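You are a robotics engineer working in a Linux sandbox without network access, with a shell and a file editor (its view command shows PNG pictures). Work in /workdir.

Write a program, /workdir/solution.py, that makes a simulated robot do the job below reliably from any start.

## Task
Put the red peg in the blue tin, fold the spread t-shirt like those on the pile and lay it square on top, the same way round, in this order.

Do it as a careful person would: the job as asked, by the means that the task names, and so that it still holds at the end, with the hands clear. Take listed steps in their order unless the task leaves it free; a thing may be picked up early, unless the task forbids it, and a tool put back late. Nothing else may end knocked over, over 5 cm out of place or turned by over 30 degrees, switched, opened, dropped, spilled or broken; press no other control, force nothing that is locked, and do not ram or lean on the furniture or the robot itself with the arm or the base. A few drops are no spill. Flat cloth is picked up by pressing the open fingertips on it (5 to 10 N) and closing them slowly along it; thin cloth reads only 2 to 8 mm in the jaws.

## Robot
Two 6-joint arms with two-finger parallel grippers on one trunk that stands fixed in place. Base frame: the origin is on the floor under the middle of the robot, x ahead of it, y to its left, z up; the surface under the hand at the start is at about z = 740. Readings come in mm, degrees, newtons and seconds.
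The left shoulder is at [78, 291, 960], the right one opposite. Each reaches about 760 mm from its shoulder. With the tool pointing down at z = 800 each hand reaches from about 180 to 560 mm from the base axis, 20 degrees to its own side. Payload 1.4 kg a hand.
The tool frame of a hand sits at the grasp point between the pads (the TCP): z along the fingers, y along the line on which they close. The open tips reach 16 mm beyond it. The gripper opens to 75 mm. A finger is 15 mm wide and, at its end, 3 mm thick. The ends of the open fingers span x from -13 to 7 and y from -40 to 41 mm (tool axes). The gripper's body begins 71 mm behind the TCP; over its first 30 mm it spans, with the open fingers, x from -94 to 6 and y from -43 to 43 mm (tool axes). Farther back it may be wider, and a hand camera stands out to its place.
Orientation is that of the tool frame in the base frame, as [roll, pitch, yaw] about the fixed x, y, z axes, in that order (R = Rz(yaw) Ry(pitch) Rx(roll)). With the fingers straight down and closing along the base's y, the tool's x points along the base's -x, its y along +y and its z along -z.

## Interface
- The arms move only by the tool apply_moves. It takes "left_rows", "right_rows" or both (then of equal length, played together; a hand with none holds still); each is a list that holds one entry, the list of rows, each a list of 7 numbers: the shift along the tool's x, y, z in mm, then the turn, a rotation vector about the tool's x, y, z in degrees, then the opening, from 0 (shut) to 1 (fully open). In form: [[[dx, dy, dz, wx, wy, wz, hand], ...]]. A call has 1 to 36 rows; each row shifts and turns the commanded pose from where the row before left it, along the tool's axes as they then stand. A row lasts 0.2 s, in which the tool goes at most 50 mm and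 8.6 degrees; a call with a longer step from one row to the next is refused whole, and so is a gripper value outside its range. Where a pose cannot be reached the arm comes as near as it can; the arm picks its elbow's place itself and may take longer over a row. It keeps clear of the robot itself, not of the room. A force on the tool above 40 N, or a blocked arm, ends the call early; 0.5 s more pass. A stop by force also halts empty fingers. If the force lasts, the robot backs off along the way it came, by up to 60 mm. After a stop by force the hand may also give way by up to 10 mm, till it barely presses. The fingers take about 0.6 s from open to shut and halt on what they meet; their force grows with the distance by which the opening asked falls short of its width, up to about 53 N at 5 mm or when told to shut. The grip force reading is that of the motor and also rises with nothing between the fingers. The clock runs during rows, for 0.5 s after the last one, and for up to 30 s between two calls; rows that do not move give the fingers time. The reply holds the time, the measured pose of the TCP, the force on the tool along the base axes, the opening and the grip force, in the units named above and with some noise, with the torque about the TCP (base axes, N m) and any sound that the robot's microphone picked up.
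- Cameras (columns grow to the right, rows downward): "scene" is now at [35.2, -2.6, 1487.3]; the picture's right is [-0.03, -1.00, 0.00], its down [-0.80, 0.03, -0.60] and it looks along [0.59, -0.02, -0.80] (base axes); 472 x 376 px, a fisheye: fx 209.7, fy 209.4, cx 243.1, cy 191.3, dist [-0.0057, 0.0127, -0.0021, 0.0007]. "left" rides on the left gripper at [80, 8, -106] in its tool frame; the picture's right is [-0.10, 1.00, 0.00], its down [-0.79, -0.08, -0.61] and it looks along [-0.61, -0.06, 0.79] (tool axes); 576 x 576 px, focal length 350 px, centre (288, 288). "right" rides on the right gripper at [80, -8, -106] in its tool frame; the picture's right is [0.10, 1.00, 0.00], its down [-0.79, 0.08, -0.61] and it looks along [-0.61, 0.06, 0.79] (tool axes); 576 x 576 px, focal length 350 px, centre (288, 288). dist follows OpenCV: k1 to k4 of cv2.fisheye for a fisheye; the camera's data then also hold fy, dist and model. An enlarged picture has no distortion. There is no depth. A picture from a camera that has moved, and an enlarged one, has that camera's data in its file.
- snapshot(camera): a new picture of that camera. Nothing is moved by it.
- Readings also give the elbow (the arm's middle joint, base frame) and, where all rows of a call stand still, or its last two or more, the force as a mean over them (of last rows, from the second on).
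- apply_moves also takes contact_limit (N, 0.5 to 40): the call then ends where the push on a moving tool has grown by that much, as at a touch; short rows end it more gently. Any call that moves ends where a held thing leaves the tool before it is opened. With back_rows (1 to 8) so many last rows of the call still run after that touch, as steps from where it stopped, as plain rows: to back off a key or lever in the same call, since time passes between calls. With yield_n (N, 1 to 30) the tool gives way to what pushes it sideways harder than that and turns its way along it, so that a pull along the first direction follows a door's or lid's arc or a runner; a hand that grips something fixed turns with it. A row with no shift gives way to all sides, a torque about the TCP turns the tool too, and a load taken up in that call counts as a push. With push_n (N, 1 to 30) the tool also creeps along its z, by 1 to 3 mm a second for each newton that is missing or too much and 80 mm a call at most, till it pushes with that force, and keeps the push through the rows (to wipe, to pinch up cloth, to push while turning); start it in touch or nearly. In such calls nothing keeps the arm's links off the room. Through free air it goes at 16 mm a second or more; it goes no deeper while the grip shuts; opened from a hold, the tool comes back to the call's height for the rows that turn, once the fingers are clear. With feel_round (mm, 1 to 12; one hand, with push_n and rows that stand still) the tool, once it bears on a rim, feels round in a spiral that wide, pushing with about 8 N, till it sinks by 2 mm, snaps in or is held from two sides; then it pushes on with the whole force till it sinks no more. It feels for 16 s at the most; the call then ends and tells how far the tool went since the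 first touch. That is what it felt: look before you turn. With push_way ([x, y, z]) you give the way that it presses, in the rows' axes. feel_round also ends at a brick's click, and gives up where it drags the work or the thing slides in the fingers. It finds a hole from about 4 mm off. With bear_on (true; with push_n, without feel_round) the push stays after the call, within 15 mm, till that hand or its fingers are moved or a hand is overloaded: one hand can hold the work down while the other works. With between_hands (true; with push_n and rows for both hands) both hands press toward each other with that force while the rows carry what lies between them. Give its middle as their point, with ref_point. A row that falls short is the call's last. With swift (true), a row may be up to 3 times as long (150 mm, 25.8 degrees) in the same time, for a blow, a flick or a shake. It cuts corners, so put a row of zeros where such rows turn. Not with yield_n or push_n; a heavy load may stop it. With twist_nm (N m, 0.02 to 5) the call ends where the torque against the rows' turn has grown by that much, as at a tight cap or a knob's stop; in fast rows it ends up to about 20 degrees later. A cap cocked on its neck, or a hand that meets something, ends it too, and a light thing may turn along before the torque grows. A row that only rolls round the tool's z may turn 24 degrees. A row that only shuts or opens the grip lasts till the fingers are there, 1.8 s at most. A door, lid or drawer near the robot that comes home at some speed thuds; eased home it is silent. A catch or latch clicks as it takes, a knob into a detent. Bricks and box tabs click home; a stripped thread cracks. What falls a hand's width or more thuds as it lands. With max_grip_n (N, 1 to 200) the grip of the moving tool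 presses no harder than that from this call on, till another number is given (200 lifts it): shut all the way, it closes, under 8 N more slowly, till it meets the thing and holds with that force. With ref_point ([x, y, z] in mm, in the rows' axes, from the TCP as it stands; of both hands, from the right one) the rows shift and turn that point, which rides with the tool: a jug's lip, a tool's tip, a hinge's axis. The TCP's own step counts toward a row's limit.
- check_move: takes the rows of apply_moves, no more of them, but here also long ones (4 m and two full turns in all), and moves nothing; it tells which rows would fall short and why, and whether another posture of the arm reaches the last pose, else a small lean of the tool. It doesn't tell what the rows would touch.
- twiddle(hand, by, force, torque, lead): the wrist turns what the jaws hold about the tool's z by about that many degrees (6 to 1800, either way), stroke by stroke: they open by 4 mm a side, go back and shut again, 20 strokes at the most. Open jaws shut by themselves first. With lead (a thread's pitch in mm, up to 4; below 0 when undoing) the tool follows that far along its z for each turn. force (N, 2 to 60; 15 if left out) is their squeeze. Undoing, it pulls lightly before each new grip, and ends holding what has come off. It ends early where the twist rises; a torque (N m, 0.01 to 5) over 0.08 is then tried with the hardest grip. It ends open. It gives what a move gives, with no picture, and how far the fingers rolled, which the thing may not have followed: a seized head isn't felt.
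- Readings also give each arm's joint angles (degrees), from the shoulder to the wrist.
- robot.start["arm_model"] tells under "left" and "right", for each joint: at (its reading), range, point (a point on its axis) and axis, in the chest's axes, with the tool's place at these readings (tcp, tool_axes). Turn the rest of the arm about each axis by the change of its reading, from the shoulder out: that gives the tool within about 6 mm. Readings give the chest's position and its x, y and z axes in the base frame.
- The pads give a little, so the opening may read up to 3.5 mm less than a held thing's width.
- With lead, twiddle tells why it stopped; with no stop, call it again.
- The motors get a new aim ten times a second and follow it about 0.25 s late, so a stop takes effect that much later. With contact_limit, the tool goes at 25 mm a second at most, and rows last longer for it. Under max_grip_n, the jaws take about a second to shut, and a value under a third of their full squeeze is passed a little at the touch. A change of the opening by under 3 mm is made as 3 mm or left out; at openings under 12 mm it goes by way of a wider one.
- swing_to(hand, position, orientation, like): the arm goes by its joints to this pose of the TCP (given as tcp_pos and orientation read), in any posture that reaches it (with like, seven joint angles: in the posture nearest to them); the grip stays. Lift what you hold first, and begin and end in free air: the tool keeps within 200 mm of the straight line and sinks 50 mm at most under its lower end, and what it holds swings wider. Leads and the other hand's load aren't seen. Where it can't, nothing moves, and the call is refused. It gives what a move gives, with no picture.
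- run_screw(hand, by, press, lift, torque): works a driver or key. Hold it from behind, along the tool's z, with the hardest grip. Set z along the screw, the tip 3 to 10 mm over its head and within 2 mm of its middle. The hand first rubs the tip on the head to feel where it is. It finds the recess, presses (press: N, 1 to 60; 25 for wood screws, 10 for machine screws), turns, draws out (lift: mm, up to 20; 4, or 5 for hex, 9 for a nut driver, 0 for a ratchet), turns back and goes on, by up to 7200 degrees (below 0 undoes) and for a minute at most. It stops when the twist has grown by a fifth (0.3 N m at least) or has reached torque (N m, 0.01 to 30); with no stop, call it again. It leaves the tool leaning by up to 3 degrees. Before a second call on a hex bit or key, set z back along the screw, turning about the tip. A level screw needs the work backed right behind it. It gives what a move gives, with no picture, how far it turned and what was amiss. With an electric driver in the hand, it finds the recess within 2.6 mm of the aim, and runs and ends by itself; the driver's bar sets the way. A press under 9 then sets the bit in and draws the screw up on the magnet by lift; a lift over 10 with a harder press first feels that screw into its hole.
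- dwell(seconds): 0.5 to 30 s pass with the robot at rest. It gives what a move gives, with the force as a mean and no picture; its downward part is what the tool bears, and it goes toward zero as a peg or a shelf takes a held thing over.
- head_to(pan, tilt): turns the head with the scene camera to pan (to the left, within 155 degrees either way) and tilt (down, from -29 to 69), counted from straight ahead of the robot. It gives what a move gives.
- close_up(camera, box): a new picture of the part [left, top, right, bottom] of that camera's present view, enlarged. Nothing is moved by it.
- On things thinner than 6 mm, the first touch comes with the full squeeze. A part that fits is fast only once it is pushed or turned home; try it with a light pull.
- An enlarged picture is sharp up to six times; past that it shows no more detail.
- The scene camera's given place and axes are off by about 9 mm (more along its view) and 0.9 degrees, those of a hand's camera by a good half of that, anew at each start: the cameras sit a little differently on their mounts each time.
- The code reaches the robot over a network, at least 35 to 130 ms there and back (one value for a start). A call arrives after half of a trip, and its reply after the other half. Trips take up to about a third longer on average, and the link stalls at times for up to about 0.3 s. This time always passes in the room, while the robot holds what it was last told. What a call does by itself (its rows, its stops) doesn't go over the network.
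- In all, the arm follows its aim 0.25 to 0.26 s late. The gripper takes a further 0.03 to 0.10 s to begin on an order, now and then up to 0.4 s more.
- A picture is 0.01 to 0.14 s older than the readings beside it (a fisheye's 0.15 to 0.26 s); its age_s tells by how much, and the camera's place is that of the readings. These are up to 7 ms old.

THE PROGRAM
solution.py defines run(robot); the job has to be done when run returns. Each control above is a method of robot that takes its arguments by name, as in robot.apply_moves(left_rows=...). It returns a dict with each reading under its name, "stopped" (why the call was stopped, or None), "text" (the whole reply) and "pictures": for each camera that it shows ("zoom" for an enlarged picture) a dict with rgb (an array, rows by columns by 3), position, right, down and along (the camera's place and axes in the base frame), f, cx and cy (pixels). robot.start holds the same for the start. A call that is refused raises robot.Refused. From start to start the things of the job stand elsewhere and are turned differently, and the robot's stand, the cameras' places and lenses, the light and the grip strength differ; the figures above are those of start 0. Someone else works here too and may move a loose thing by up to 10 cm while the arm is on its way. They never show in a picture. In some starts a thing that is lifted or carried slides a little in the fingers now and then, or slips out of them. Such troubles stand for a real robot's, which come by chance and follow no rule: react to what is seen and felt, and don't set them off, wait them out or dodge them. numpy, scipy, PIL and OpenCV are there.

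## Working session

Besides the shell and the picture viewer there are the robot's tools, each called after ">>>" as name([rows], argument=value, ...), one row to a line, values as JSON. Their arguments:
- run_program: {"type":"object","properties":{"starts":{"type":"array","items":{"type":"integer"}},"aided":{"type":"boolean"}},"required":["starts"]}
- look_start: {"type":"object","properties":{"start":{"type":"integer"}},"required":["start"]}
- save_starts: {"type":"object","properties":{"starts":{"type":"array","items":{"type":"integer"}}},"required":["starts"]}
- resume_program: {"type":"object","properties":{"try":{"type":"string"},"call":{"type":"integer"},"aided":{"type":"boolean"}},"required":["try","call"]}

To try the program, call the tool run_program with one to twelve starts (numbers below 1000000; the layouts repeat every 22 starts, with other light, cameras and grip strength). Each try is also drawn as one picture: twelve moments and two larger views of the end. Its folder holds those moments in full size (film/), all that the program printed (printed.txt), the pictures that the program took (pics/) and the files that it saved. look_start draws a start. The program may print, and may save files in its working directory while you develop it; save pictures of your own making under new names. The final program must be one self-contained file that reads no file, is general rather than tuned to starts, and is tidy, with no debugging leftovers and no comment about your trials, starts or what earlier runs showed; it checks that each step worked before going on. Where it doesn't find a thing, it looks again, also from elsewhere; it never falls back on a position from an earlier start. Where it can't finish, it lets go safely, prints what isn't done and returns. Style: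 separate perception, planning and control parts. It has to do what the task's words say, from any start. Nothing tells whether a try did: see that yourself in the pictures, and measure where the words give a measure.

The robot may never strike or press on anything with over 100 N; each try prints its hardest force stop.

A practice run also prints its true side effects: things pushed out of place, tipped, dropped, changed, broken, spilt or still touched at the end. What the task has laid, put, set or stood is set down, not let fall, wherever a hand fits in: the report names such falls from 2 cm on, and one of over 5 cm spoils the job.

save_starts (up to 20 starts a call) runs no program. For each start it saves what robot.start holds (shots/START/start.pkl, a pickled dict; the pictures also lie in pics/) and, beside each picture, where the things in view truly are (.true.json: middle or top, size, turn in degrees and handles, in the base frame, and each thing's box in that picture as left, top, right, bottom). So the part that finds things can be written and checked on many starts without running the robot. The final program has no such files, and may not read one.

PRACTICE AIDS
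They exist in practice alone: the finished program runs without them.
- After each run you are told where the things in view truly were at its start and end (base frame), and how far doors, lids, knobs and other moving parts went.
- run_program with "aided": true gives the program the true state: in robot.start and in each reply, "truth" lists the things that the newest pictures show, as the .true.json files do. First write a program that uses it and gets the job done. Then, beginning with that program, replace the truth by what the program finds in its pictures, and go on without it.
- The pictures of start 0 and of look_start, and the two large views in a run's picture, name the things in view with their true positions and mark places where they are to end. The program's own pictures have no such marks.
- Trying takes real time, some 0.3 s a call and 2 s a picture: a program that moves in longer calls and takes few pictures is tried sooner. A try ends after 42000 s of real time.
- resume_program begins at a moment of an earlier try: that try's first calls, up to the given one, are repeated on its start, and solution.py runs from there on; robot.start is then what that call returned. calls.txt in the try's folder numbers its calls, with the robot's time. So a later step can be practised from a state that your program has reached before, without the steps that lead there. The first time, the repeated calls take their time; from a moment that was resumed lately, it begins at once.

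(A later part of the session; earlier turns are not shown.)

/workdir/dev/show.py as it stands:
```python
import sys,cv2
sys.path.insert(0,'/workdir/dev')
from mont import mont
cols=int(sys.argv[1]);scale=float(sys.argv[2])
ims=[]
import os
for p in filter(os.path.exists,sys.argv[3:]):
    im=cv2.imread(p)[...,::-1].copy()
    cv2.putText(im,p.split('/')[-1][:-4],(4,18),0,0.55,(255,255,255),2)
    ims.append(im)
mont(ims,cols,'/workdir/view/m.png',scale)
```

```bash
cd /workdir; cat dev/src/50_job.py
```

```text
# ======================================================================
# The job
# ======================================================================

WORK_AREA = np.array([[x, y, TABLE_Z] for x in (180, 850) for y in (-800, 450)], float)
LEFT_AREA = np.array([[x, y, TABLE_Z] for x in (180, 850) for y in (-400, 500)], float)
HEAD_AIMS = ((-15, 58), (-25, 55), (-5, 55))        # pan and tilt
LOOKOUTS = np.array([[x, y, TABLE_Z] for x in (400, 600) for y in (350, 150)], float)
PEG_GAPS = (9.0, 24.0)                  # between which the jaws read with the peg in them
ONE_LAYER = {"left": 1.0, "right": 1.0}     # the least that they read with a pleat of the spread shirt
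ALL_LAYERS = {"left": 3.2, "right": 3.9}    # and with one of both the hem and the chest
LAID_HEIGHT = 29.0                      # of the freshly folded shirt's print over the pile
EXTRA_LENGTH = 5.0                      # by which the pile is longer than its rounded ends show
ROUNDING = 5.5                          # by which its side lies beyond the edge that shows
# How far the right fold may show beyond that edge, seen aslant, at each hand's end of the held shirt.
MOST_OVERHANG = {"left": 26.0, "right": 31.0}


def around(points, margin):
    """The corners of a level box that holds the points with a margin."""
    low, high = points.min(0) - margin, points.max(0) + margin
    return np.array([[x, y, points[0, 2]] for x in (low[0], high[0]) for y in (low[1], high[1])])


class Job:
    """The steps of the job. Each is told how many attempts at it have failed."""

    def __init__(self, robot):
        self.rig = Rig(robot)
        self.arms, self.hands, self.eyes = self.rig.arms, Hands(self.rig), Eyes(self.rig)
        self.table = self.tin = self.pile = None
        self.shirt = self.motif = self.spread = self.doubled = None
        self.laid = None            # the frame in which the print has been laid on the pile
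        self.work_place = None      # the frame to which the pile is slid for the fold
        self.home = None            # the frame in which it belongs, once it has been slid

    def persist(self, step, attempts=3):
        for failed in range(attempts):
            try:
                return step(failed)
            except MISHAPS as trouble:
                note("TROUBLE", step.__name__, repr(trouble))
                self.hands.withdraw()
                if failed == attempts - 1:
                    raise

    # ---- getting to know the scene ----

    def get_ready(self, failed):
        """Find the table and the shirts, and calibrate the arms and cameras on the spread one."""
        rig, eyes = self.rig, self.eyes
        eyes.aim_head(*HEAD_AIMS[failed])
        for hand in HANDS:
            rig.anchor(hand, park_pose(self.arms[hand]))
        wide = eyes.scene(WORK_AREA)
        table = find_table(wide)
        spread, piled = find_shirts(wide, table)
        scene = eyes.scene(wide.on_level(spread, CLOTH_Z))
        border = smoothed(border_round(scene, wide.on_level(centroid_of(spread), CLOTH_Z)))
        self.trace_shirt(scene, border)
        shots = {hand: self.survey(hand) for hand in HANDS}
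        eyes.scene_error, eyes.mounts, misfit = calibrate(self.arms, shots, eyes.shifts, scene, border)
        note("calibrated", misfit, eyes.scene_error, eyes.shifts, [a.offset for a in self.arms.values()])
        for hand in HANDS:
            rig.aim[hand] = rig.true_joints(hand)
        if misfit > 2:
            raise Trouble("the cameras do not agree on where the shirt lies")
        self.trace_shirt(eyes.corrected(scene), border)
        self.table = find_table(eyes.corrected(wide))
        self.pile = self.measure_pile(wide.on_level(piled, TABLE_Z + 30))
        note("shirt", self.spread, self.shirt.length, self.shirt.half_width, self.shirt.half_span, self.shirt.print_at, "pile", self.pile)

    def survey(self, hand):
        """A hand's pictures of the shirt's edge from varied poses."""
        shots = [self.eyes.shot(hand)]
        for pose in survey_poses(self.arms[hand], self.shirt, self.spread, shots[0]):
            self.rig.travel({hand: pose}, FULL_OPENING)
            self.rig.call("dwell", seconds=0.5)
            shots.append(self.eyes.shot(hand))
        self.hands.park(hand)
        self.eyes.shifts[hand] = fingertip_shift(shots, self.rig.gap(hand))
        return shots

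    def trace_shirt(self, view, border):
        points = view.on_level(border, CLOTH_Z)
        self.spread = shirt_frame(points)
        print_at = self.spread.local(view.on_level(find_print(view, border), CLOTH_Z))[0]
        self.shirt = Shirt(self.spread.local(points), print_at)
        self.motif = Motif(view, self.spread.moved(print_at), CLOTH_Z)

    def find_motif(self, guess, z):
        """A view of the print that should lie near the frame guess, and its frame there."""
        for reach, swing in ((60, 36), (132, 60)):
            view = self.eyes.scene(around(guess.point([0], [0], z), reach + 110))
            frame, likeness = self.motif.locate(view, guess, z, reach, swing)
            note("motif", guess.local(frame.origin), frame.heading - guess.heading, likeness)
            if likeness > Motif.LIKE:
                return view, frame
        raise Trouble("a shirt's print is not to be seen")

    def look_down_on(self, scene, motif, z):
        """The true place of a print that the scene view shows, from the right hand's view of it."""
        guess = motif.point(0, 0, z)
        self.rig.travel({"right": lookout(self.arms["right"], motif.point(45, 0, z), 300)})
        self.rig.call("dwell", seconds=0.5)
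        view = self.eyes.hand("right")
        self.hands.park("right")
        seen, likeness = self.motif.locate(view, motif, z, 45, 6)
        middle = crossing([(scene, scene.pixels(guess)), (view, view.pixels(seen.point(0, 0, z)))])
        note("print", guess, middle, likeness, seen.heading - motif.heading)
        if likeness < Motif.LIKE:
            raise Trouble("the hand's camera does not find the print on the pile")
        return middle

    def measure_pile(self, rough):
        """The pile's top shirt; its print gives its height, from two cameras, and its way round."""
        z = rough[0, 2]
        scene = self.eyes.scene(rough, 10)
        motif = self.motif.locate(scene, Frame(centroid_of(rough), 0.0), z, 90, 180)[0]
        top = self.look_down_on(scene, motif, z)[2]
        return measure_slab(scene, self.motif.locate(scene, motif, top, 30, 6)[0], top)

    def track_pile(self, guess):
        """Find the pile near the frame guess."""
        motif = self.find_motif(guess.moved(self.pile.print_at), self.pile.top)[1]
        self.pile = self.pile._replace(frame=motif.moved(-self.pile.print_at))

    def room(self):
        table = Outline(self.table)
        near_edge = self.spread.origin[0] + table.distance(self.spread.origin)
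        return Room(table, near_edge, self.tin, Outline(slab_corners(self.pile)))

    # ---- the peg ----

    def peg_in(self, view):
        chest = self.spread.point(self.shirt.print_at + np.array([-85, -85, 60, 60]), [-70, 70, 70, -70])
        prints = view.covered_by(chest) | view.covered_by(slab_corners(self.pile))
        return find_peg(view, view.covered_by(self.table) & ~prints)

    def tin_in(self, view):
        return find_tin(view, view.covered_by(self.table), self.tin)

    def seek(self, find, name):
        """Look for a thing with the head, then with the left hand from one place after another."""
        self.hands.park("left")
        thing = find(self.eyes.scene(LEFT_AREA))
        for point in LOOKOUTS:
            if thing is None:
                self.rig.travel({"left": lookout(self.arms["left"], point, 330)})
                thing = find(self.eyes.hand("left")) or find(self.eyes.scene(LEFT_AREA))
        if thing is None:
            raise Trouble(f"the {name} is not to be seen")
        return thing

    def approach(self, thing, find, name, pose_at, heights, opening=None):
        """Come down over a thing by the hand's camera; start over where it has moved."""
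        for _ in range(4):
            for height in heights:
                self.rig.travel({"left": above(self.arms["left"], pose_at(thing), height)}, opening)
                seen = find(self.eyes.hand("left"))
                note(name, thing, "->", seen)
                if seen is None or norm(seen.centre - thing.centre) > 20:
                    break
                thing = seen
            else:
                return thing
            self.rig.travel({"left": above(self.arms["left"], pose_at(thing), heights[0])})
            thing = seen or self.seek(find, name)
        raise Trouble(f"the {name} does not stay in its place")

    def holds_peg(self):
        return self.rig.opening["left"] == 0 and PEG_GAPS[0] < self.rig.gap("left") < PEG_GAPS[1]

    def peg_is_in(self, peg):
        return peg is not None and norm(peg.centre - self.tin.centre) < 0.6 * self.tin.radius

    def take_peg(self, peg):
        """Pick the peg up; returns it as it lay."""
        def grasp(found):
            return plan_peg(self.arms["left"], found, self.tin)[0]

        peg = self.approach(peg, self.peg_in, "peg", grasp, (90, 35), 50)
        if self.hands.lower("left", grasp(peg), 28) > 9:
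            raise Trouble("the fingers came down on the peg")
        note("at peg", self.rig.held_up("left"))
        self.rig.shift({"left": 0 * UP}, 1, 0, max_grip_n=20)
        self.rig.shift({"left": 15 * UP}, 1)
        if not self.holds_peg():
            self.rig.shift({"left": -15 * UP}, 2)
            self.release_peg()
            raise Trouble("the fingers missed the peg")
        return peg

    def release_peg(self):
        self.rig.shift({"left": 0 * UP}, 1, min(self.rig.gap("left") + 14, FULL_OPENING), max_grip_n=200)
        self.rig.shift({"left": 50 * UP}, 2)
        self.rig.travel({"left": above(self.arms["left"], self.rig.aimed("left"), 40)})

    def put_peg(self, peg):
        """Set the peg down in the tin, or else back where it lay."""
        def over(tin):
            return plan_peg(self.arms["left"], peg, tin)[1]

        try:
            self.rig.shift({"left": 60 * UP}, 2)
            self.tin = self.approach(self.tin, self.tin_in, "tin", over, (75, 55))
            if not self.holds_peg():
                raise Trouble("the peg slipped out of the fingers")
            if self.hands.lower("left", over(self.tin), 50) > 16:
                raise Trouble("the peg met the tin's rim")
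            note("at tin", self.rig.held_up("left"))
        except MISHAPS:
            self.hands.withdraw()
            if self.holds_peg():
                self.hands.lower("left", raised(plan_peg(self.arms["left"], peg, self.tin)[0], 3), 75)
                self.release_peg()
            raise
        self.release_peg()

    def peg_to_tin(self, failed):
        self.tin = self.seek(self.tin_in, "tin")
        peg = self.seek(self.peg_in, "peg")
        if not self.peg_is_in(peg):
            self.put_peg(self.take_peg(peg))
            view = self.eyes.hand("left")
            self.tin, peg = self.tin_in(view) or self.tin, self.peg_in(view)
            note("in tin", self.tin, peg)
            if not self.peg_is_in(peg):
                raise Trouble("the peg is not in the tin")
        self.hands.park("left")

    # ---- the shirt ----

    def check_unmoved(self, motif, z):
        """Make sure, with the hands over the cloth, that its print still lies in the frame motif."""
        if norm(self.find_motif(motif, z)[1].origin - motif.origin) > 8:
            raise Trouble("the shirt has moved")

    def fold_half(self, failed):
        """Fold the hem under the chest."""
        shirt, length = self.shirt, self.pile.length + EXTRA_LENGTH
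        motif = self.find_motif(self.spread.moved(shirt.print_at), CLOTH_Z)[1]
        self.spread = motif.moved(-shirt.print_at)
        view = self.eyes.scene(self.spread.point(*shirt.outline.points.T))
        ruffled = misshape(view, self.spread, shirt.outline)
        note("misshape", ruffled)
        if ruffled > 25:
            raise Trouble("the shirt does not lie spread out")
        self.track_pile(self.pile.frame)
        half_fold = HalfFold(self.arms, shirt, length, self.tin)
        side_fold = SideFold(self.arms, shirt, length, self.pile.width, self.tin)
        self.doubled, self.work_place = plan_places(
            half_fold, side_fold, shirt, self.spread, self.pile, self.room())
        fold = half_fold.plan(self.spread, self.doubled)
        self.hands.hover(fold.paths, fold.opening)
        self.check_unmoved(motif, CLOTH_Z)
        with self.hands.holding(fold, ONE_LAYER):
            self.hands.carry(fold)
        self.hands.let_go(HANDS, -10 * toward(self.doubled.heading))
        peek(self, self.doubled.moved(110), True, 170, 1.8, "piece")

    def find_doubled(self):
        """Measure the doubled shirt; returns its length and how far up it the print lies."""
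        chest, z = self.shirt.length - self.shirt.print_at, CLOTH_Z + 3
        view, motif = self.find_motif(self.doubled.moved(self.pile.length - chest), z)
        print_at = lower_edge(view, motif, z, np.r_[65:100:5])
        note("doubled", motif.moved(-print_at), print_at + chest, [lower_edge(view, motif, z, [v]) for v in (-90, 90)])
        if abs(print_at + chest - self.pile.length - EXTRA_LENGTH) > 25:
            raise Trouble("the shirt is not doubled to the length of the pile")
        self.doubled = motif.moved(-print_at)
        return print_at + chest, print_at

    def shove_pile(self, goal, way, tolerance):
        """Slide the pile into the frame goal, which lies to the left (way 1) or right (-1)."""
        self.track_pile(self.pile.frame)
        middle = self.pile.length / 2
        shove, goal = Shove(self.arms["right"], self.pile, self.room().near_edge), goal.moved(middle)
        for _ in range(8):
            start = self.pile.frame.moved(middle)
            if shove.error(start, goal) < tolerance:
                return
            stroke = shove.first_stroke(start, goal, way, tolerance)
            path, end = shove.path(start, *stroke)
            self.pile = self.pile._replace(frame=between(start, end, 0.5, 0).moved(-middle))
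            self.hands.stroke("right", path)
            self.track_pile(end.moved(-middle))
            note("stroke", int(np.sign(stroke[2])), arc_between(start, end), "did", arc_between(start, self.pile.frame.moved(middle)), "at", stroke[0], shove.contact[np.sign(stroke[2])], "left", shove.error(self.pile.frame.moved(middle), goal))
            shove.learn(stroke[2], end, self.pile.frame.moved(middle))
        if shove.error(self.pile.frame.moved(middle), goal) > tolerance + 12:
            raise Trouble("the pile does not slide to its place")

    def fetch_pile(self, failed):
        """Bring the pile within reach of both hands, if the doubled shirt is ready for it."""
        self.find_doubled()
        self.home = self.home or self.pile.frame
        note("truth", truth(self))
        self.shove_pile(self.work_place, 1, 22)
        peek(self, self.pile.frame.moved(self.pile.length / 2), True, 160, 0.9, "pile", self.pile.top, self.pile)

    def pile_edges(self):
        return right_edges(self.eyes.scene(around(slab_corners(self.pile), 45)), self.pile)

    def overhanging(self, bare):
        """The hands at whose end the laid shirt's right fold lies too far beyond the pile's bare edge."""
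        edges = self.pile_edges()
        note("edge", [np.percentile(e, [10, 50, 90]) - bare if len(e) else None for e in edges])
        peek(self, self.pile.frame.moved(self.pile.length / 2), True, 160, 0.9, "held%.0f" % self.rig.reading["clock"], self.pile.top + 15, self.pile)
        inspect(self)
        return [hand for hand, edge in zip(HANDS, edges) if np.sum(edge > bare + MOST_OVERHANG[hand]) > 8]

    def fold_sides(self, failed):
        """Fold both sides under while laying the shirt on the pile."""
        self.track_pile(self.pile.frame)
        edges = np.concatenate(self.pile_edges())
        inspect(self)
        if len(edges) < 20:
            raise Trouble("the pile's right edge is not to be seen")
        bare, (length, print_at) = np.median(edges), self.find_doubled()
        note("bare", bare)
        side_fold = SideFold(self.arms, self.shirt, length, 2 * (bare + ROUNDING), self.tin)
        target = self.pile.frame.moved((self.pile.length - length) / 2)
        wider = dict.fromkeys(HANDS, 0.0)
        fold = side_fold.plan(self.doubled, target, self.pile.top, wider)
        self.hands.hover(fold.paths, fold.opening)
        self.check_unmoved(self.doubled.moved(print_at), CLOTH_Z + 3)
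        with self.hands.holding(fold, ALL_LAYERS):
            self.hands.carry(fold)
            for _ in range(3):
                too_wide = self.overhanging(bare)
                if not too_wide:
                    break
                wider.update({hand: wider[hand] - 7 for hand in too_wide})
                self.hands.go_back(fold, fold.stops[0])
                fold = side_fold.plan(self.doubled, target, self.pile.top, wider)
                self.hands.carry(fold, fold.stops[0] - 1)
        self.laid = target.moved(print_at)
        self.hands.let_go(["left"])
        with suppress(Trouble):
            self.rig.follow({"right": side_fold.leaning_over(self.rig.aimed("right"), target)})
        self.hands.let_go(["right"])
        note("released", self.overhanging(bare))

    def smooth_laid(self, failed):
        self.hands.pat("right", plan_pats(self.arms["right"], self.pile))
        note("patted", self.overhanging(88))

    def check_laid(self):
        """Check the shirt on the pile; from now on the pile is followed by the look of its new top."""
        top = self.pile.top + LAID_HEIGHT
        view = self.eyes.scene(around(self.laid.point([0], [0], top), 170))
        found, likeness = self.motif.locate(view, self.laid, top)
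        note("packet print off", self.laid.local(found.origin), found.heading - self.laid.heading, likeness)
        peek(self, self.pile.frame.moved(self.pile.length / 2), True, 160, 0.9, "packet", top - 12, self.pile)
        self.motif = Motif(view, self.laid, top)
        self.pile = self.pile._replace(top=top, print_at=self.pile.frame.local(self.laid.origin)[0])
        if (likeness < Motif.LIKE or norm(found.origin - self.laid.origin) > 25
                or abs(found.heading - self.laid.heading) > 15):
            raise Trouble("the shirt does not lie square on the pile")

    def return_pile(self, failed):
        self.shove_pile(self.home, -1, 12)
        self.home = None
        peek(self, self.pile.frame.moved(self.pile.length / 2), True, 160, 0.9, "final", self.pile.top - 12, self.pile)


def run(robot):
    job = Job(robot)
    undone = ["putting the peg in the tin", "folding the shirt and laying it on the pile"]
    try:
        job.persist(job.get_ready, len(HEAD_AIMS))
        job.persist(job.peg_to_tin, 5)
        undone.pop(0)
        for step in (job.fold_half, job.fetch_pile, job.fold_sides, job.smooth_laid):
            job.persist(step)
        job.check_laid()
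    except MISHAPS as trouble:
        print(f"Not done: {'; '.join(undone)} ({trouble}).")
    if job.home is not None:
        try:
            job.persist(job.return_pile)
        except MISHAPS as trouble:
            print(f"Not done: sliding the pile back to its place ({trouble}).")
```

>>> run_program(starts=[376,377,378,379,380,381,385,387,389,392,393,394], aided=true)

```text
start 376: the program ran to its end; ended at 417 s after 249 calls; force stops 0; side effects: none; picture: runs/032_start376/film.png
truly, at the start (base frame, mm): red peg middle [343.0, 83.0, 748.0], turned -46.0 degrees; blue tin inside top [581.0, 235.0, 744.0], turned 19.0 degrees; yellow t-shirt middle [501.0, -139.0, 742.0], its own corners (two of the hem, then the upper outer ends) [[253.0, 2.0, 742.0], [288.0, -329.0, 742.0], [642.0, -378.0, 743.0], [589.0, 124.0, 743.0]], the middle of its top edge [703.0, -118.0, 742.0], 100% lying open; blue tin middle [581.0, 235.0, 763.0], turned -71.0 degrees; folded yellow t-shirt middle [457.0, -501.0, 771.0], turned -108.0 degrees; folded yellow t-shirt middle [463.0, -510.0, 750.0], turned -110.0 degrees
truly, at the end (base frame, mm): red peg middle [574.0, 233.0, 752.0], turned -4.0 degrees; blue tin inside top [580.0, 234.0, 744.0], turned 19.0 degrees; yellow t-shirt middle [445.0, -496.0, 792.0], its own corners (two of the hem, then the upper outer ends) [[553.0, -501.0, 783.0], [508.0, -529.0, 783.0], [472.0, -472.0, 783.0], [451.0, -536.0, 791.0]], the middle of its top edge [558.0, -523.0, 783.0], 30% lying open; folded yellow t-shirt middle [456.0, -496.0, 771.0], turned -110.0 degrees; folded yellow t-shirt middle [464.0, -500.0, 750.0], turned -111.0 degrees; blue tin middle [580.0, 234.0, 763.0], turned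 -71.0 degrees

start 377: the program ran to its end; ended at 401 s after 254 calls; force stops 0; side effects: none; picture: runs/032_start377/film.png
truly, at the start (base frame, mm): red peg middle [303.0, 119.0, 748.0], turned -51.0 degrees; blue tin inside top [471.0, 271.0, 744.0], turned 35.0 degrees; yellow t-shirt middle [451.0, -139.0, 742.0], its own corners (two of the hem, then the upper outer ends) [[203.0, 2.0, 742.0], [238.0, -329.0, 742.0], [592.0, -378.0, 743.0], [539.0, 124.0, 743.0]], the middle of its top edge [653.0, -118.0, 742.0], 100% lying open; blue tin middle [471.0, 271.0, 763.0], turned -55.0 degrees; folded yellow t-shirt middle [330.0, -514.0, 771.0], turned -90.0 degrees; folded yellow t-shirt middle [341.0, -523.0, 750.0], turned -93.0 degrees
truly, at the end (base frame, mm): red peg middle [467.0, 272.0, 752.0], turned -3.0 degrees; blue tin inside top [471.0, 271.0, 744.0], turned 34.0 degrees; yellow t-shirt middle [325.0, -529.0, 790.0], its own corners (two of the hem, then the upper outer ends) [[427.0, -471.0, 783.0], [414.0, -549.0, 783.0], [330.0, -503.0, 783.0], [353.0, -558.0, 789.0]], the middle of its top edge [437.0, -517.0, 785.0], 31% lying open; folded yellow t-shirt middle [338.0, -516.0, 771.0], turned -88.0 degrees; blue tin middle [471.0, 271.0, 763.0], turned -56.0 degrees; folded yellow t-shirt middle [349.0, -520.0, 750.0], turned -90.0 degrees

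start 378: the program ran to its end; ended at 402 s after 251 calls; force stops 0; side effects: none; picture: runs/032_start378/film.png
truly, at the start (base frame, mm): red peg middle [450.0, 71.0, 748.0], turned -23.0 degrees; blue tin inside top [514.0, 177.0, 744.0], turned -10.0 degrees; yellow t-shirt middle [551.0, -189.0, 742.0], its own corners (two of the hem, then the upper outer ends) [[303.0, -48.0, 742.0], [338.0, -379.0, 742.0], [692.0, -428.0, 743.0], [639.0, 74.0, 743.0]], the middle of its top edge [753.0, -168.0, 742.0], 100% lying open; blue tin middle [514.0, 177.0, 763.0], turned -100.0 degrees
truly, at the end (base frame, mm): red peg middle [517.0, 175.0, 752.0], turned -15.0 degrees; blue tin inside top [514.0, 177.0, 744.0], turned -10.0 degrees; yellow t-shirt middle [471.0, -558.0, 792.0], its own corners (two of the hem, then the upper outer ends) [[569.0, -503.0, 783.0], [546.0, -592.0, 784.0], [496.0, -546.0, 783.0], [496.0, -567.0, 797.0]], the middle of its top edge [582.0, -561.0, 783.0], 31% lying open; blue tin middle [514.0, 177.0, 763.0], turned -100.0 degrees; folded yellow t-shirt middle [476.0, -552.0, 771.0], turned -96.0 degrees; folded yellow t-shirt middle [486.0, -560.0, 750.0], turned -97.0 degrees; medium clay pot middle [410.0, 710.0, 1141.0], turned 0.0 degrees

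start 379: the program ran to its end; ended at 414 s after 250 calls; force stops 0; side effects: none; picture: runs/032_start379/film.png
truly, at the start (base frame, mm): red peg middle [451.0, 90.0, 748.0], turned -19.0 degrees; blue tin inside top [450.0, 221.0, 744.0], turned 25.0 degrees; yellow t-shirt middle [501.0, -189.0, 742.0], its own corners (two of the hem, then the upper outer ends) [[253.0, -48.0, 742.0], [288.0, -379.0, 742.0], [642.0, -428.0, 743.0], [589.0, 74.0, 743.0]], the middle of its top edge [703.0, -168.0, 742.0], 100% lying open; blue tin middle [450.0, 221.0, 763.0], turned -65.0 degrees
truly, at the end (base frame, mm): red peg middle [451.0, 223.0, 752.0], turned -13.0 degrees; blue tin inside top [450.0, 221.0, 744.0], turned 25.0 degrees; yellow t-shirt middle [449.0, -563.0, 792.0], its own corners (two of the hem, then the upper outer ends) [[562.0, -522.0, 783.0], [514.0, -610.0, 783.0], [465.0, -548.0, 783.0], [465.0, -579.0, 787.0]], the middle of its top edge [565.0, -585.0, 784.0], 31% lying open; blue tin middle [450.0, 221.0, 763.0], turned -65.0 degrees; folded yellow t-shirt middle [464.0, -558.0, 771.0], turned -101.0 degrees; folded yellow t-shirt middle [473.0, -566.0, 750.0], turned -102.0 degrees; medium clay pot middle [360.0, 710.0, 1141.0], turned 0.0 degrees

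start 380: the program ran to its end; ended at 369 s after 236 calls; force stops 0; side effects: none; picture: runs/032_start380/film.png
truly, at the start (base frame, mm): red peg middle [404.0, 158.0, 748.0], turned 6.0 degrees; blue tin inside top [362.0, 278.0, 744.0], turned -30.0 degrees; yellow t-shirt middle [501.0, -89.0, 742.0], its own corners (two of the hem, then the upper outer ends) [[253.0, 52.0, 742.0], [288.0, -279.0, 742.0], [642.0, -328.0, 743.0], [589.0, 174.0, 743.0]], the middle of its top edge [703.0, -68.0, 742.0], 100% lying open; blue tin middle [362.0, 278.0, 763.0], turned -120.0 degrees; folded yellow t-shirt middle [397.0, -425.0, 771.0], turned -98.0 degrees; folded yellow t-shirt middle [406.0, -441.0, 750.0], turned -100.0 degrees
truly, at the end (base frame, mm): red peg middle [365.0, 274.0, 752.0], turned -5.0 degrees; blue tin inside top [362.0, 278.0, 744.0], turned -30.0 degrees; yellow t-shirt middle [391.0, -425.0, 792.0], its own corners (two of the hem, then the upper outer ends) [[497.0, -391.0, 783.0], [461.0, -457.0, 783.0], [397.0, -404.0, 783.0], [406.0, -440.0, 798.0]], the middle of its top edge [507.0, -437.0, 783.0], 31% lying open; blue tin middle [362.0, 278.0, 763.0], turned -120.0 degrees; folded yellow t-shirt middle [404.0, -423.0, 771.0], turned -97.0 degrees; folded yellow t-shirt middle [414.0, -434.0, 750.0], turned -98.0 degrees

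start 381: the program ran to its end; ended at 408 s after 259 calls; force stops 0; side effects: none; picture: runs/032_start381/film.png
truly, at the start (base frame, mm): red peg middle [321.0, 37.0, 748.0], turned -10.0 degrees; blue tin inside top [350.0, 261.0, 744.0], turned 33.0 degrees; yellow t-shirt middle [451.0, -139.0, 742.0], its own corners (two of the hem, then the upper outer ends) [[203.0, 2.0, 742.0], [238.0, -329.0, 742.0], [592.0, -378.0, 743.0], [539.0, 124.0, 743.0]], the middle of its top edge [653.0, -118.0, 742.0], 100% lying open; blue tin middle [350.0, 261.0, 763.0], turned -57.0 degrees; folded yellow t-shirt middle [375.0, -516.0, 771.0], turned -100.0 degrees; folded yellow t-shirt middle [383.0, -530.0, 750.0], turned -102.0 degrees
truly, at the end (base frame, mm): red peg middle [347.0, 260.0, 752.0], turned -8.0 degrees; blue tin inside top [350.0, 261.0, 744.0], turned 33.0 degrees; yellow t-shirt middle [355.0, -527.0, 790.0], its own corners (two of the hem, then the upper outer ends) [[470.0, -480.0, 783.0], [412.0, -529.0, 783.0], [374.0, -508.0, 784.0], [368.0, -553.0, 796.0]], the middle of its top edge [471.0, -540.0, 783.0], 31% lying open; blue tin middle [350.0, 261.0, 763.0], turned -57.0 degrees; folded yellow t-shirt middle [376.0, -516.0, 771.0], turned -100.0 degrees; folded yellow t-shirt middle [385.0, -527.0, 750.0], turned -102.0 degrees

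start 385: the program ran to its end; ended at 464 s after 262 calls; force stops 0; side effects: none; picture: runs/032_start385/film.png
truly, at the start (base frame, mm): red peg middle [443.0, -4.0, 748.0], turned 4.0 degrees; blue tin inside top [513.0, 126.0, 744.0], turned -59.0 degrees; yellow t-shirt middle [551.0, -239.0, 742.0], its own corners (two of the hem, then the upper outer ends) [[303.0, -98.0, 742.0], [338.0, -429.0, 742.0], [692.0, -478.0, 743.0], [639.0, 24.0, 743.0]], the middle of its top edge [753.0, -218.0, 742.0], 100% lying open; blue tin middle [513.0, 126.0, 763.0], turned -149.0 degrees
truly, at the end (base frame, mm): red peg middle [514.0, 122.0, 752.0], turned -20.0 degrees; blue tin inside top [513.0, 126.0, 744.0], turned -59.0 degrees; yellow t-shirt middle [451.0, -575.0, 792.0], its own corners (two of the hem, then the upper outer ends) [[553.0, -577.0, 783.0], [506.0, -622.0, 783.0], [477.0, -570.0, 783.0], [460.0, -596.0, 798.0]], the middle of its top edge [558.0, -618.0, 783.0], 32% lying open; blue tin middle [513.0, 126.0, 763.0], turned -149.0 degrees; medium clay pot middle [410.0, 660.0, 1141.0], turned 0.0 degrees; folded yellow t-shirt middle [470.0, -578.0, 771.0], turned -114.0 degrees; folded yellow t-shirt middle [477.0, -579.0, 750.0], turned -115.0 degrees

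start 387: the program ran to its end; ended at 403 s after 248 calls; force stops 0; side effects: none; picture: runs/032_start387/film.png
truly, at the start (base frame, mm): red peg middle [329.0, 74.0, 748.0], turned 1.0 degrees; yellow t-shirt middle [501.0, -139.0, 742.0], its own corners (two of the hem, then the upper outer ends) [[253.0, 2.0, 742.0], [288.0, -329.0, 742.0], [642.0, -378.0, 743.0], [589.0, 124.0, 743.0]], the middle of its top edge [703.0, -118.0, 742.0], 100% lying open; blue tin middle [595.0, 268.0, 763.0], turned -109.0 degrees
truly, at the end (base frame, mm): red peg middle [594.0, 269.0, 752.0], turned -2.0 degrees; blue tin inside top [595.0, 268.0, 744.0], turned -19.0 degrees; yellow t-shirt middle [424.0, -519.0, 792.0], its own corners (two of the hem, then the upper outer ends) [[532.0, -511.0, 783.0], [484.0, -562.0, 783.0], [445.0, -499.0, 783.0], [444.0, -555.0, 795.0]], the middle of its top edge [535.0, -550.0, 783.0], 31% lying open; folded yellow t-shirt middle [438.0, -518.0, 771.0], turned -108.0 degrees; folded yellow t-shirt middle [446.0, -522.0, 750.0], turned -109.0 degrees; blue tin middle [595.0, 268.0, 763.0], turned -109.0 degrees

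start 389: the program ran to its end; ended at 466 s after 277 calls; force stops 0; side effects: none; picture: runs/032_start389/film.png
truly, at the start (base frame, mm): red peg middle [462.0, 66.0, 748.0], turned -31.0 degrees; blue tin inside top [515.0, 171.0, 744.0], turned -1.0 degrees; yellow t-shirt middle [551.0, -189.0, 742.0], its own corners (two of the hem, then the upper outer ends) [[303.0, -48.0, 742.0], [338.0, -379.0, 742.0], [692.0, -428.0, 743.0], [639.0, 74.0, 743.0]], the middle of its top edge [753.0, -168.0, 742.0], 100% lying open; blue tin middle [515.0, 171.0, 763.0], turned -91.0 degrees
truly, at the end (base frame, mm): red peg middle [514.0, 172.0, 752.0], turned -14.0 degrees; blue tin inside top [515.0, 171.0, 744.0], turned -1.0 degrees; yellow t-shirt middle [483.0, -576.0, 793.0], its own corners (two of the hem, then the upper outer ends) [[586.0, -520.0, 783.0], [534.0, -547.0, 783.0], [509.0, -528.0, 782.0], [494.0, -566.0, 791.0]], the middle of its top edge [604.0, -596.0, 782.0], 31% lying open; blue tin middle [515.0, 171.0, 763.0], turned -91.0 degrees; folded yellow t-shirt middle [491.0, -575.0, 771.0], turned -94.0 degrees; folded yellow t-shirt middle [501.0, -579.0, 750.0], turned -95.0 degrees; medium clay pot middle [410.0, 710.0, 1141.0], turned 0.0 degrees

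start 392: the program ran to its end; ended at 409 s after 251 calls; force stops 0; side effects: none; picture: runs/032_start392/film.png
truly, at the start (base frame, mm): red peg middle [373.0, 135.0, 748.0], turned 14.0 degrees; blue tin inside top [386.0, 256.0, 744.0], turned -5.0 degrees; yellow t-shirt middle [551.0, -89.0, 742.0], its own corners (two of the hem, then the upper outer ends) [[303.0, 52.0, 742.0], [338.0, -279.0, 742.0], [692.0, -328.0, 743.0], [639.0, 174.0, 743.0]], the middle of its top edge [753.0, -68.0, 742.0], 100% lying open; blue tin middle [386.0, 256.0, 763.0], turned -95.0 degrees; folded yellow t-shirt middle [515.0, -473.0, 771.0], turned -99.0 degrees
truly, at the end (base frame, mm): red peg middle [387.0, 254.0, 752.0], turned -5.0 degrees; blue tin inside top [386.0, 256.0, 744.0], turned -5.0 degrees; yellow t-shirt middle [502.0, -480.0, 790.0], its own corners (two of the hem, then the upper outer ends) [[598.0, -435.0, 789.0], [560.0, -497.0, 783.0], [511.0, -458.0, 783.0], [535.0, -512.0, 792.0]], the middle of its top edge [620.0, -488.0, 783.0], 31% lying open; blue tin middle [386.0, 256.0, 763.0], turned -95.0 degrees; folded yellow t-shirt middle [518.0, -470.0, 771.0], turned -99.0 degrees; folded yellow t-shirt middle [527.0, -481.0, 750.0], turned -101.0 degrees

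start 393: the program ran to its end; ended at 440 s after 262 calls; force stops 0; side effects: none; picture: runs/032_start393/film.png
truly, at the start (base frame, mm): red peg middle [480.0, -3.0, 748.0], turned -6.0 degrees; blue tin inside top [497.0, 200.0, 744.0], turned 40.0 degrees; yellow t-shirt middle [551.0, -189.0, 742.0], its own corners (two of the hem, then the upper outer ends) [[303.0, -48.0, 742.0], [338.0, -379.0, 742.0], [692.0, -428.0, 743.0], [639.0, 74.0, 743.0]], the middle of its top edge [753.0, -168.0, 742.0], 100% lying open; blue tin middle [497.0, 200.0, 763.0], turned -50.0 degrees
truly, at the end (base frame, mm): red peg middle [495.0, 199.0, 752.0], turned -12.0 degrees; blue tin inside top [497.0, 200.0, 744.0], turned 40.0 degrees; yellow t-shirt middle [451.0, -561.0, 790.0], its own corners (two of the hem, then the upper outer ends) [[527.0, -485.0, 783.0], [517.0, -554.0, 785.0], [465.0, -524.0, 783.0], [488.0, -580.0, 792.0]], the middle of its top edge [560.0, -509.0, 783.0], 33% lying open; blue tin middle [497.0, 200.0, 763.0], turned -50.0 degrees; folded yellow t-shirt middle [457.0, -548.0, 771.0], turned -72.0 degrees; folded yellow t-shirt middle [469.0, -543.0, 750.0], turned -74.0 degrees; medium clay pot middle [410.0, 710.0, 1141.0], turned 0.0 degrees

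start 394: the program ran to its end; ended at 381 s after 236 calls; force stops 0; side effects: none; picture: runs/032_start394/film.png
truly, at the start (base frame, mm): red peg middle [543.0, 296.0, 748.0], turned -9.0 degrees; blue tin inside top [354.0, 242.0, 744.0], turned -19.0 degrees; yellow t-shirt middle [501.0, -39.0, 742.0], its own corners (two of the hem, then the upper outer ends) [[253.0, 102.0, 742.0], [288.0, -229.0, 742.0], [642.0, -278.0, 743.0], [589.0, 224.0, 743.0]], the middle of its top edge [703.0, -18.0, 742.0], 100% lying open; blue tin middle [354.0, 242.0, 763.0], turned -109.0 degrees; medium clay pot middle [360.0, 860.0, 1141.0], turned 0.0 degrees
truly, at the end (base frame, mm): red peg middle [352.0, 240.0, 752.0], turned -8.0 degrees; blue tin inside top [354.0, 242.0, 744.0], turned -19.0 degrees; yellow t-shirt middle [435.0, -413.0, 792.0], its own corners (two of the hem, then the upper outer ends) [[524.0, -355.0, 783.0], [535.0, -419.0, 783.0], [429.0, -382.0, 783.0], [463.0, -437.0, 795.0]], the middle of its top edge [545.0, -384.0, 787.0], 30% lying open; blue tin middle [354.0, 242.0, 763.0], turned -109.0 degrees; folded yellow t-shirt middle [446.0, -401.0, 771.0], turned -75.0 degrees; folded yellow t-shirt middle [459.0, -398.0, 750.0], turned -76.0 degrees
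```

```bash
cd /workdir; ls runs | tail -30; cat dev/rep2.py; python3 dev/rep2.py 032 packet
```

```text
027_start339
027_start341
027_start343
027_start345
027_start350
027_start351
028_start354
028_start356
028_start357
028_start360
028_start363
028_start364
028_start365
028_start366
028_start367
028_start368
028_start369
028_start375
032_start376
032_start377
032_start378
032_start379
032_start380
032_start381
032_start385
032_start387
032_start389
032_start392
032_start393
032_start394
import sys,glob,re,subprocess
ds=sorted(glob.glob('/workdir/runs/%s_*'%sys.argv[1]))
for d in ds:
    if 'pinched' not in open(d+'/log.txt').read(): continue
    L=[l.split(' ',2)[-1].strip() for l in open(d+'/log.txt')];g=lambda k:[l for l in L if l.startswith(k)]
    gaps=[re.findall(r'\] ([\d.]+)\)',l) for l in g('pinched')+g('carried')[-1:]]
    print(d.split('start')[1],'len',*[l.split(') ')[1].split()[0] for l in g('doubled')][-1:],'gaps',' '.join('/'.join('%.1f'%float(x) for x in a) for a in gaps),'strokes',len(g('stroke')),*g('bare'),*[l[13:] for l in g('packet print')],*[t[:90] for t in g('TROUBLE')],*g('Traceback'))
    E=[' '.join(re.findall(r'None|-?\d+(?=\.)',l)) for l in g('edge')];T=g('TRUE')[1:]
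    for k,e in enumerate(E):
        if k<len(T):
            n=[int(x) for x in re.findall(r'-?\d+',T[k])]
            print('   neck %d %d NR %d %d FR %d %d FL %d %d NL %d %d top %d |'%(*n[:10],n[18]),e)
        else: print('   ',e)
subprocess.run(['python3','/workdir/dev/show.py','6','0.8']+[f for d in ds for f in glob.glob(d+'/'+(sys.argv[2] if len(sys.argv)>2 else 'packet')+'.png')])
376 len 225.7 gaps 2.9/3.5 6.7/7.0 5.8/4.6 strokes 6 bare 87.0 off [ 7. -1.] 2.00 0.96
   neck 98 -5 NR -116 -66 FR 91 -91 FL 86 68 NL -115 84 top 832 | -2 -1 2 7 9 10
   neck 96 -3 NR -122 -115 FR 88 -113 FL 108 45 NL -115 84 top 831 | 37 38 40 31 34 37
   neck 97 4 NR -95 -111 FR 98 -95 FL 109 50 NL -114 86 top 827 | 26 34 41 23 26 27
   neck 105 8 NR -98 -107 FR 94 -100 FL 94 93 NL -103 95 top 821 | 27 33 38 20 21 23
   neck 105 7 NR -98 -109 FR 93 -100 FL 95 95 NL -104 97 top 814 | 27 32 35 19 21 22
377 len 226.1 gaps 3.1/3.1 6.5/6.8 7.4/6.5 7.1/6.2 strokes 6 bare 89.0 off [-2. -9.] 0.00 0.98
   neck 95 -14 NR -99 -99 FR 84 -93 FL 89 65 NL -109 80 top 835 | 14 19 24 5 10 13
   neck 96 -13 NR -125 -116 FR 84 -116 FL 88 66 NL -111 81 top 822 | 31 32 33 25 31 33
   neck 98 -10 NR -111 -112 FR 87 -106 FL 89 66 NL -110 79 top 823 | 31 32 33 26 28 31
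   neck 99 -6 NR -111 -113 FR 86 -108 FL 87 90 NL -109 88 top 810 | 32 32 33 25 28 31
   neck 98 -5 NR -110 -113 FR 85 -108 FL 87 92 NL -107 89 top 807 | 33 34 35 26 31 33
378 len 234.3 gaps 2.0/3.1 7.0/7.4 3.5/4.7 strokes 6 bare 89.0 off [ 6. -6.] -1.50 0.92
   neck 100 -9 NR -93 -87 FR 89 -115 FL 108 33 NL -116 75 top 832 | 1 6 12 29 34 38
   neck 100 -12 NR -105 -151 FR 80 -136 FL 83 54 NL -117 70 top 832 | 31 34 40 34 40 43
   neck 100 -8 NR -80 -114 FR 90 -112 FL 109 37 NL -118 70 top 832 | 26 35 37 24 31 34
   neck 105 8 NR -80 -113 FR 93 -108 FL 100 80 NL -108 82 top 822 | 24 33 35 22 26 28
   neck 106 2 NR -82 -109 FR 98 -106 FL 86 99 NL -106 85 top 813 | 24 33 34 24 28 29
379 len 229.8 gaps 2.2/3.0 6.7/7.8 4.1/4.8 strokes 6 bare 88.0 off [ 0.4 -6. ] -4.0 0.95
   neck 101 -10 NR -79 -104 FR 113 -65 FL 86 68 NL -108 81 top 832 | 5 19 30 17 26 28
   neck 100 -12 NR -111 -119 FR 77 -124 FL 86 66 NL -107 81 top 832 | 35 37 39 29 35 35
   neck 100 -6 NR -108 -124 FR 88 -106 FL 86 67 NL -112 79 top 831 | 31 38 46 28 32 34
   neck 105 -4 NR -108 -118 FR 88 -103 FL 85 90 NL -103 90 top 819 | 30 36 42 25 31 34
   neck 104 -6 NR -107 -119 FR 88 -106 FL 85 97 NL -99 94 top 813 | 29 35 42 27 32 34
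380 len 227.4 gaps 3.2/2.8 7.6/5.2 4.4/4.8 strokes 4 bare 88.0 off [3. 0.] -3.0 0.95
   neck 91 -11 NR -111 -77 FR 84 -102 FL 109 39 NL -109 85 top 841 | 0 9 14 20 23 24
   neck 92 -11 NR -128 -104 FR 77 -120 FL 84 71 NL -109 84 top 833 | 31 33 34 25 35 36
   neck 93 -13 NR -108 -106 FR 76 -113 FL 84 69 NL -113 77 top 829 | 27 27 28 23 27 29
   neck 102 2 NR -108 -106 FR 91 -98 FL 93 91 NL -94 98 top 819 | 26 27 27 21 23 25
   neck 104 -2 NR -107 -105 FR 90 -101 FL 95 95 NL -93 99 top 813 | 27 29 29 24 26 27
381 len 227.9 gaps 2.8/2.8 6.4/6.7 6.2 3.9/4.2 strokes 6 bare 88.5 off [  2. -13.] -0.50 0.98
   neck 94 -14 NR -113 -59 FR 96 -92 FL 85 65 NL -110 80 top 840 | -3 3 8 15 17 17
   neck 93 -16 NR -129 -113 FR 80 -124 FL 108 37 NL -110 77 top 819 | 32 34 35 31 37 38
   neck 94 -11 NR -121 -115 FR 86 -113 FL 108 41 NL -111 76 top 818 | 30 31 32 31 33 34
   neck 98 -6 NR -119 -114 FR 87 -111 FL 85 83 NL -99 94 top 812 | 30 30 31 26 30 30
   neck 99 -7 NR -118 -116 FR 86 -112 FL 88 88 NL -98 96 top 809 | 31 32 33 27 31 32
385 len 228.6 gaps 3.5/3.1 6.6/7.0 6.6/7.3 3.1/7.0 strokes 7 bare 88.0 off [-1.9  1.2] -5.0 0.90
   neck 90 0 NR -96 -110 FR 76 -105 FL 107 49 NL -125 81 top 834 | 20 34 41 19 22 23
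   neck 91 -1 NR -114 -143 FR 70 -125 FL 106 49 NL -126 82 top 831 | 31 32 33 15 27 34
   neck 87 2 NR -105 -118 FR 76 -108 FL 105 52 NL -125 78 top 829 | 38 41 44 27 28 29
   neck 95 0 NR -105 -116 FR 77 -108 FL 88 93 NL -113 92 top 821 | 38 43 47 25 27 28
   neck 95 -1 NR -105 -117 FR 78 -110 FL 88 95 NL -114 95 top 814 | 38 42 44 24 27 28
387 len 228.3 gaps 2.7/2.3 5.9/7.0 5.5/6.6 strokes 6 bare 89.0 off [ 2. -2.] -0.50 0.97
   neck 96 -9 NR -128 -68 FR 94 -80 FL 86 68 NL -112 79 top 826 | 9 10 12 13 18 19
   neck 96 -9 NR -116 -110 FR 71 -125 FL 113 39 NL -111 80 top 826 | 33 34 34 35 41 44
   neck 97 -6 NR -104 -103 FR 89 -106 FL 113 43 NL -112 78 top 826 | 29 33 37 27 27 28
   neck 101 -1 NR -103 -102 FR 92 -101 FL 89 94 NL -107 90 top 819 | 28 33 36 23 25 25
   neck 101 -2 NR -103 -101 FR 92 -101 FL 85 101 NL -103 95 top 811 | 31 33 35 25 27 28
389 len 226.2 gaps 3.2/3.0 4.0/7.6 4.8/4.2 4.2/3.6 strokes 6 bare 88.0 bare 88.0 off [ 22.1 -28.9] 4.5 0.90 TROUBLE fold_sides Trouble('a move ended early: stopped in row 5 (left hand): the held thi TROUBLE the shirt does not lie square on the pile
   neck 25 168 NR 140 201 FR 156 363 FL -197 316 NL -173 195 top 778 | -2 -1 2 10 12 12
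   neck 99 -27 NR -123 -60 FR 117 -80 FL 78 75 NL -113 85 top 821 | 42 44 47 34 36 37
   neck 100 -24 NR -98 -121 FR 101 -113 FL 84 68 NL -114 86 top 822 | 22 32 37 15 18 20
   neck 103 -21 NR -87 -108 FR 105 -103 FL 83 69 NL -115 86 top 828 | 16 31 36 15 18 23
   neck 114 -10 NR -84 -106 FR 117 -91 FL 87 90 NL -101 104 top 823 | 16 32 36 17 20 26
392 len 231.8 gaps 2.2/3.2 6.5/7.9 5.8/7.6 strokes 6 bare 89.0 off [ 1.  -5.9] -2.00 0.93
   neck 93 -7 NR -112 -100 FR 85 -98 FL 106 43 NL -107 81 top 833 | 26 28 29 22 26 28
   neck 93 -14 NR -125 -122 FR 74 -121 FL 105 36 NL -107 82 top 833 | 37 38 40 20 35 38
   neck 97 -1 NR -125 -99 FR 92 -104 FL 108 49 NL -110 80 top 834 | 36 37 37 29 31 34
   neck 102 0 NR -103 -117 FR 97 -100 FL 84 92 NL -106 88 top 811 | 35 37 37 28 32 35
   neck 102 -2 NR -116 -105 FR 97 -102 FL 88 94 NL -105 89 top 808 | 35 38 38 29 33 36
393 len 230.3 gaps 2.0/2.9 6.6/6.6 4.6/5.3 4.0/4.6 strokes 7 bare 89.0 off [ 7. -8.] 2.00 0.94
   neck 98 -9 NR -126 -77 FR 98 -91 FL 111 42 NL -115 77 top 828 | 7 11 14 18 20 20
   neck 102 -5 NR -111 -115 FR 104 -110 FL 110 46 NL -115 76 top 828 | 35 36 37 38 39 39
   neck 104 2 NR -109 -119 FR 104 -101 FL 111 49 NL -115 76 top 826 | 36 38 42 24 28 32
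   neck 109 5 NR -109 -120 FR 103 -104 FL 87 96 NL -114 86 top 812 | 36 39 42 26 29 31
   neck 110 5 NR -107 -121 FR 104 -103 FL 88 98 NL -114 87 top 809 | 36 39 43 26 29 31
394 len 227.3 gaps 2.9/2.9 7.0/6.9 4.3/4.5 strokes 4 bare 88.0 off [-2.7 -6.7] -4.5 0.96
   neck 94 -14 NR -119 -43 FR 76 -97 FL 89 65 NL -114 80 top 831 | -3 -1 3 13 18 20
   neck 94 -15 NR -112 -113 FR 90 -124 FL 89 67 NL -112 79 top 818 | 33 37 40 41 42 42
   neck 95 -12 NR -108 -96 FR 82 -105 FL 87 66 NL -114 78 top 831 | 21 26 28 25 26 26
   neck 99 -9 NR -107 -96 FR 84 -105 FL 88 84 NL -110 88 top 830 | 21 25 27 24 25 25
   neck 100 -9 NR -108 -102 FR 84 -106 FL 89 87 NL -109 90 top 815 | 26 28 29 24 26 27
```

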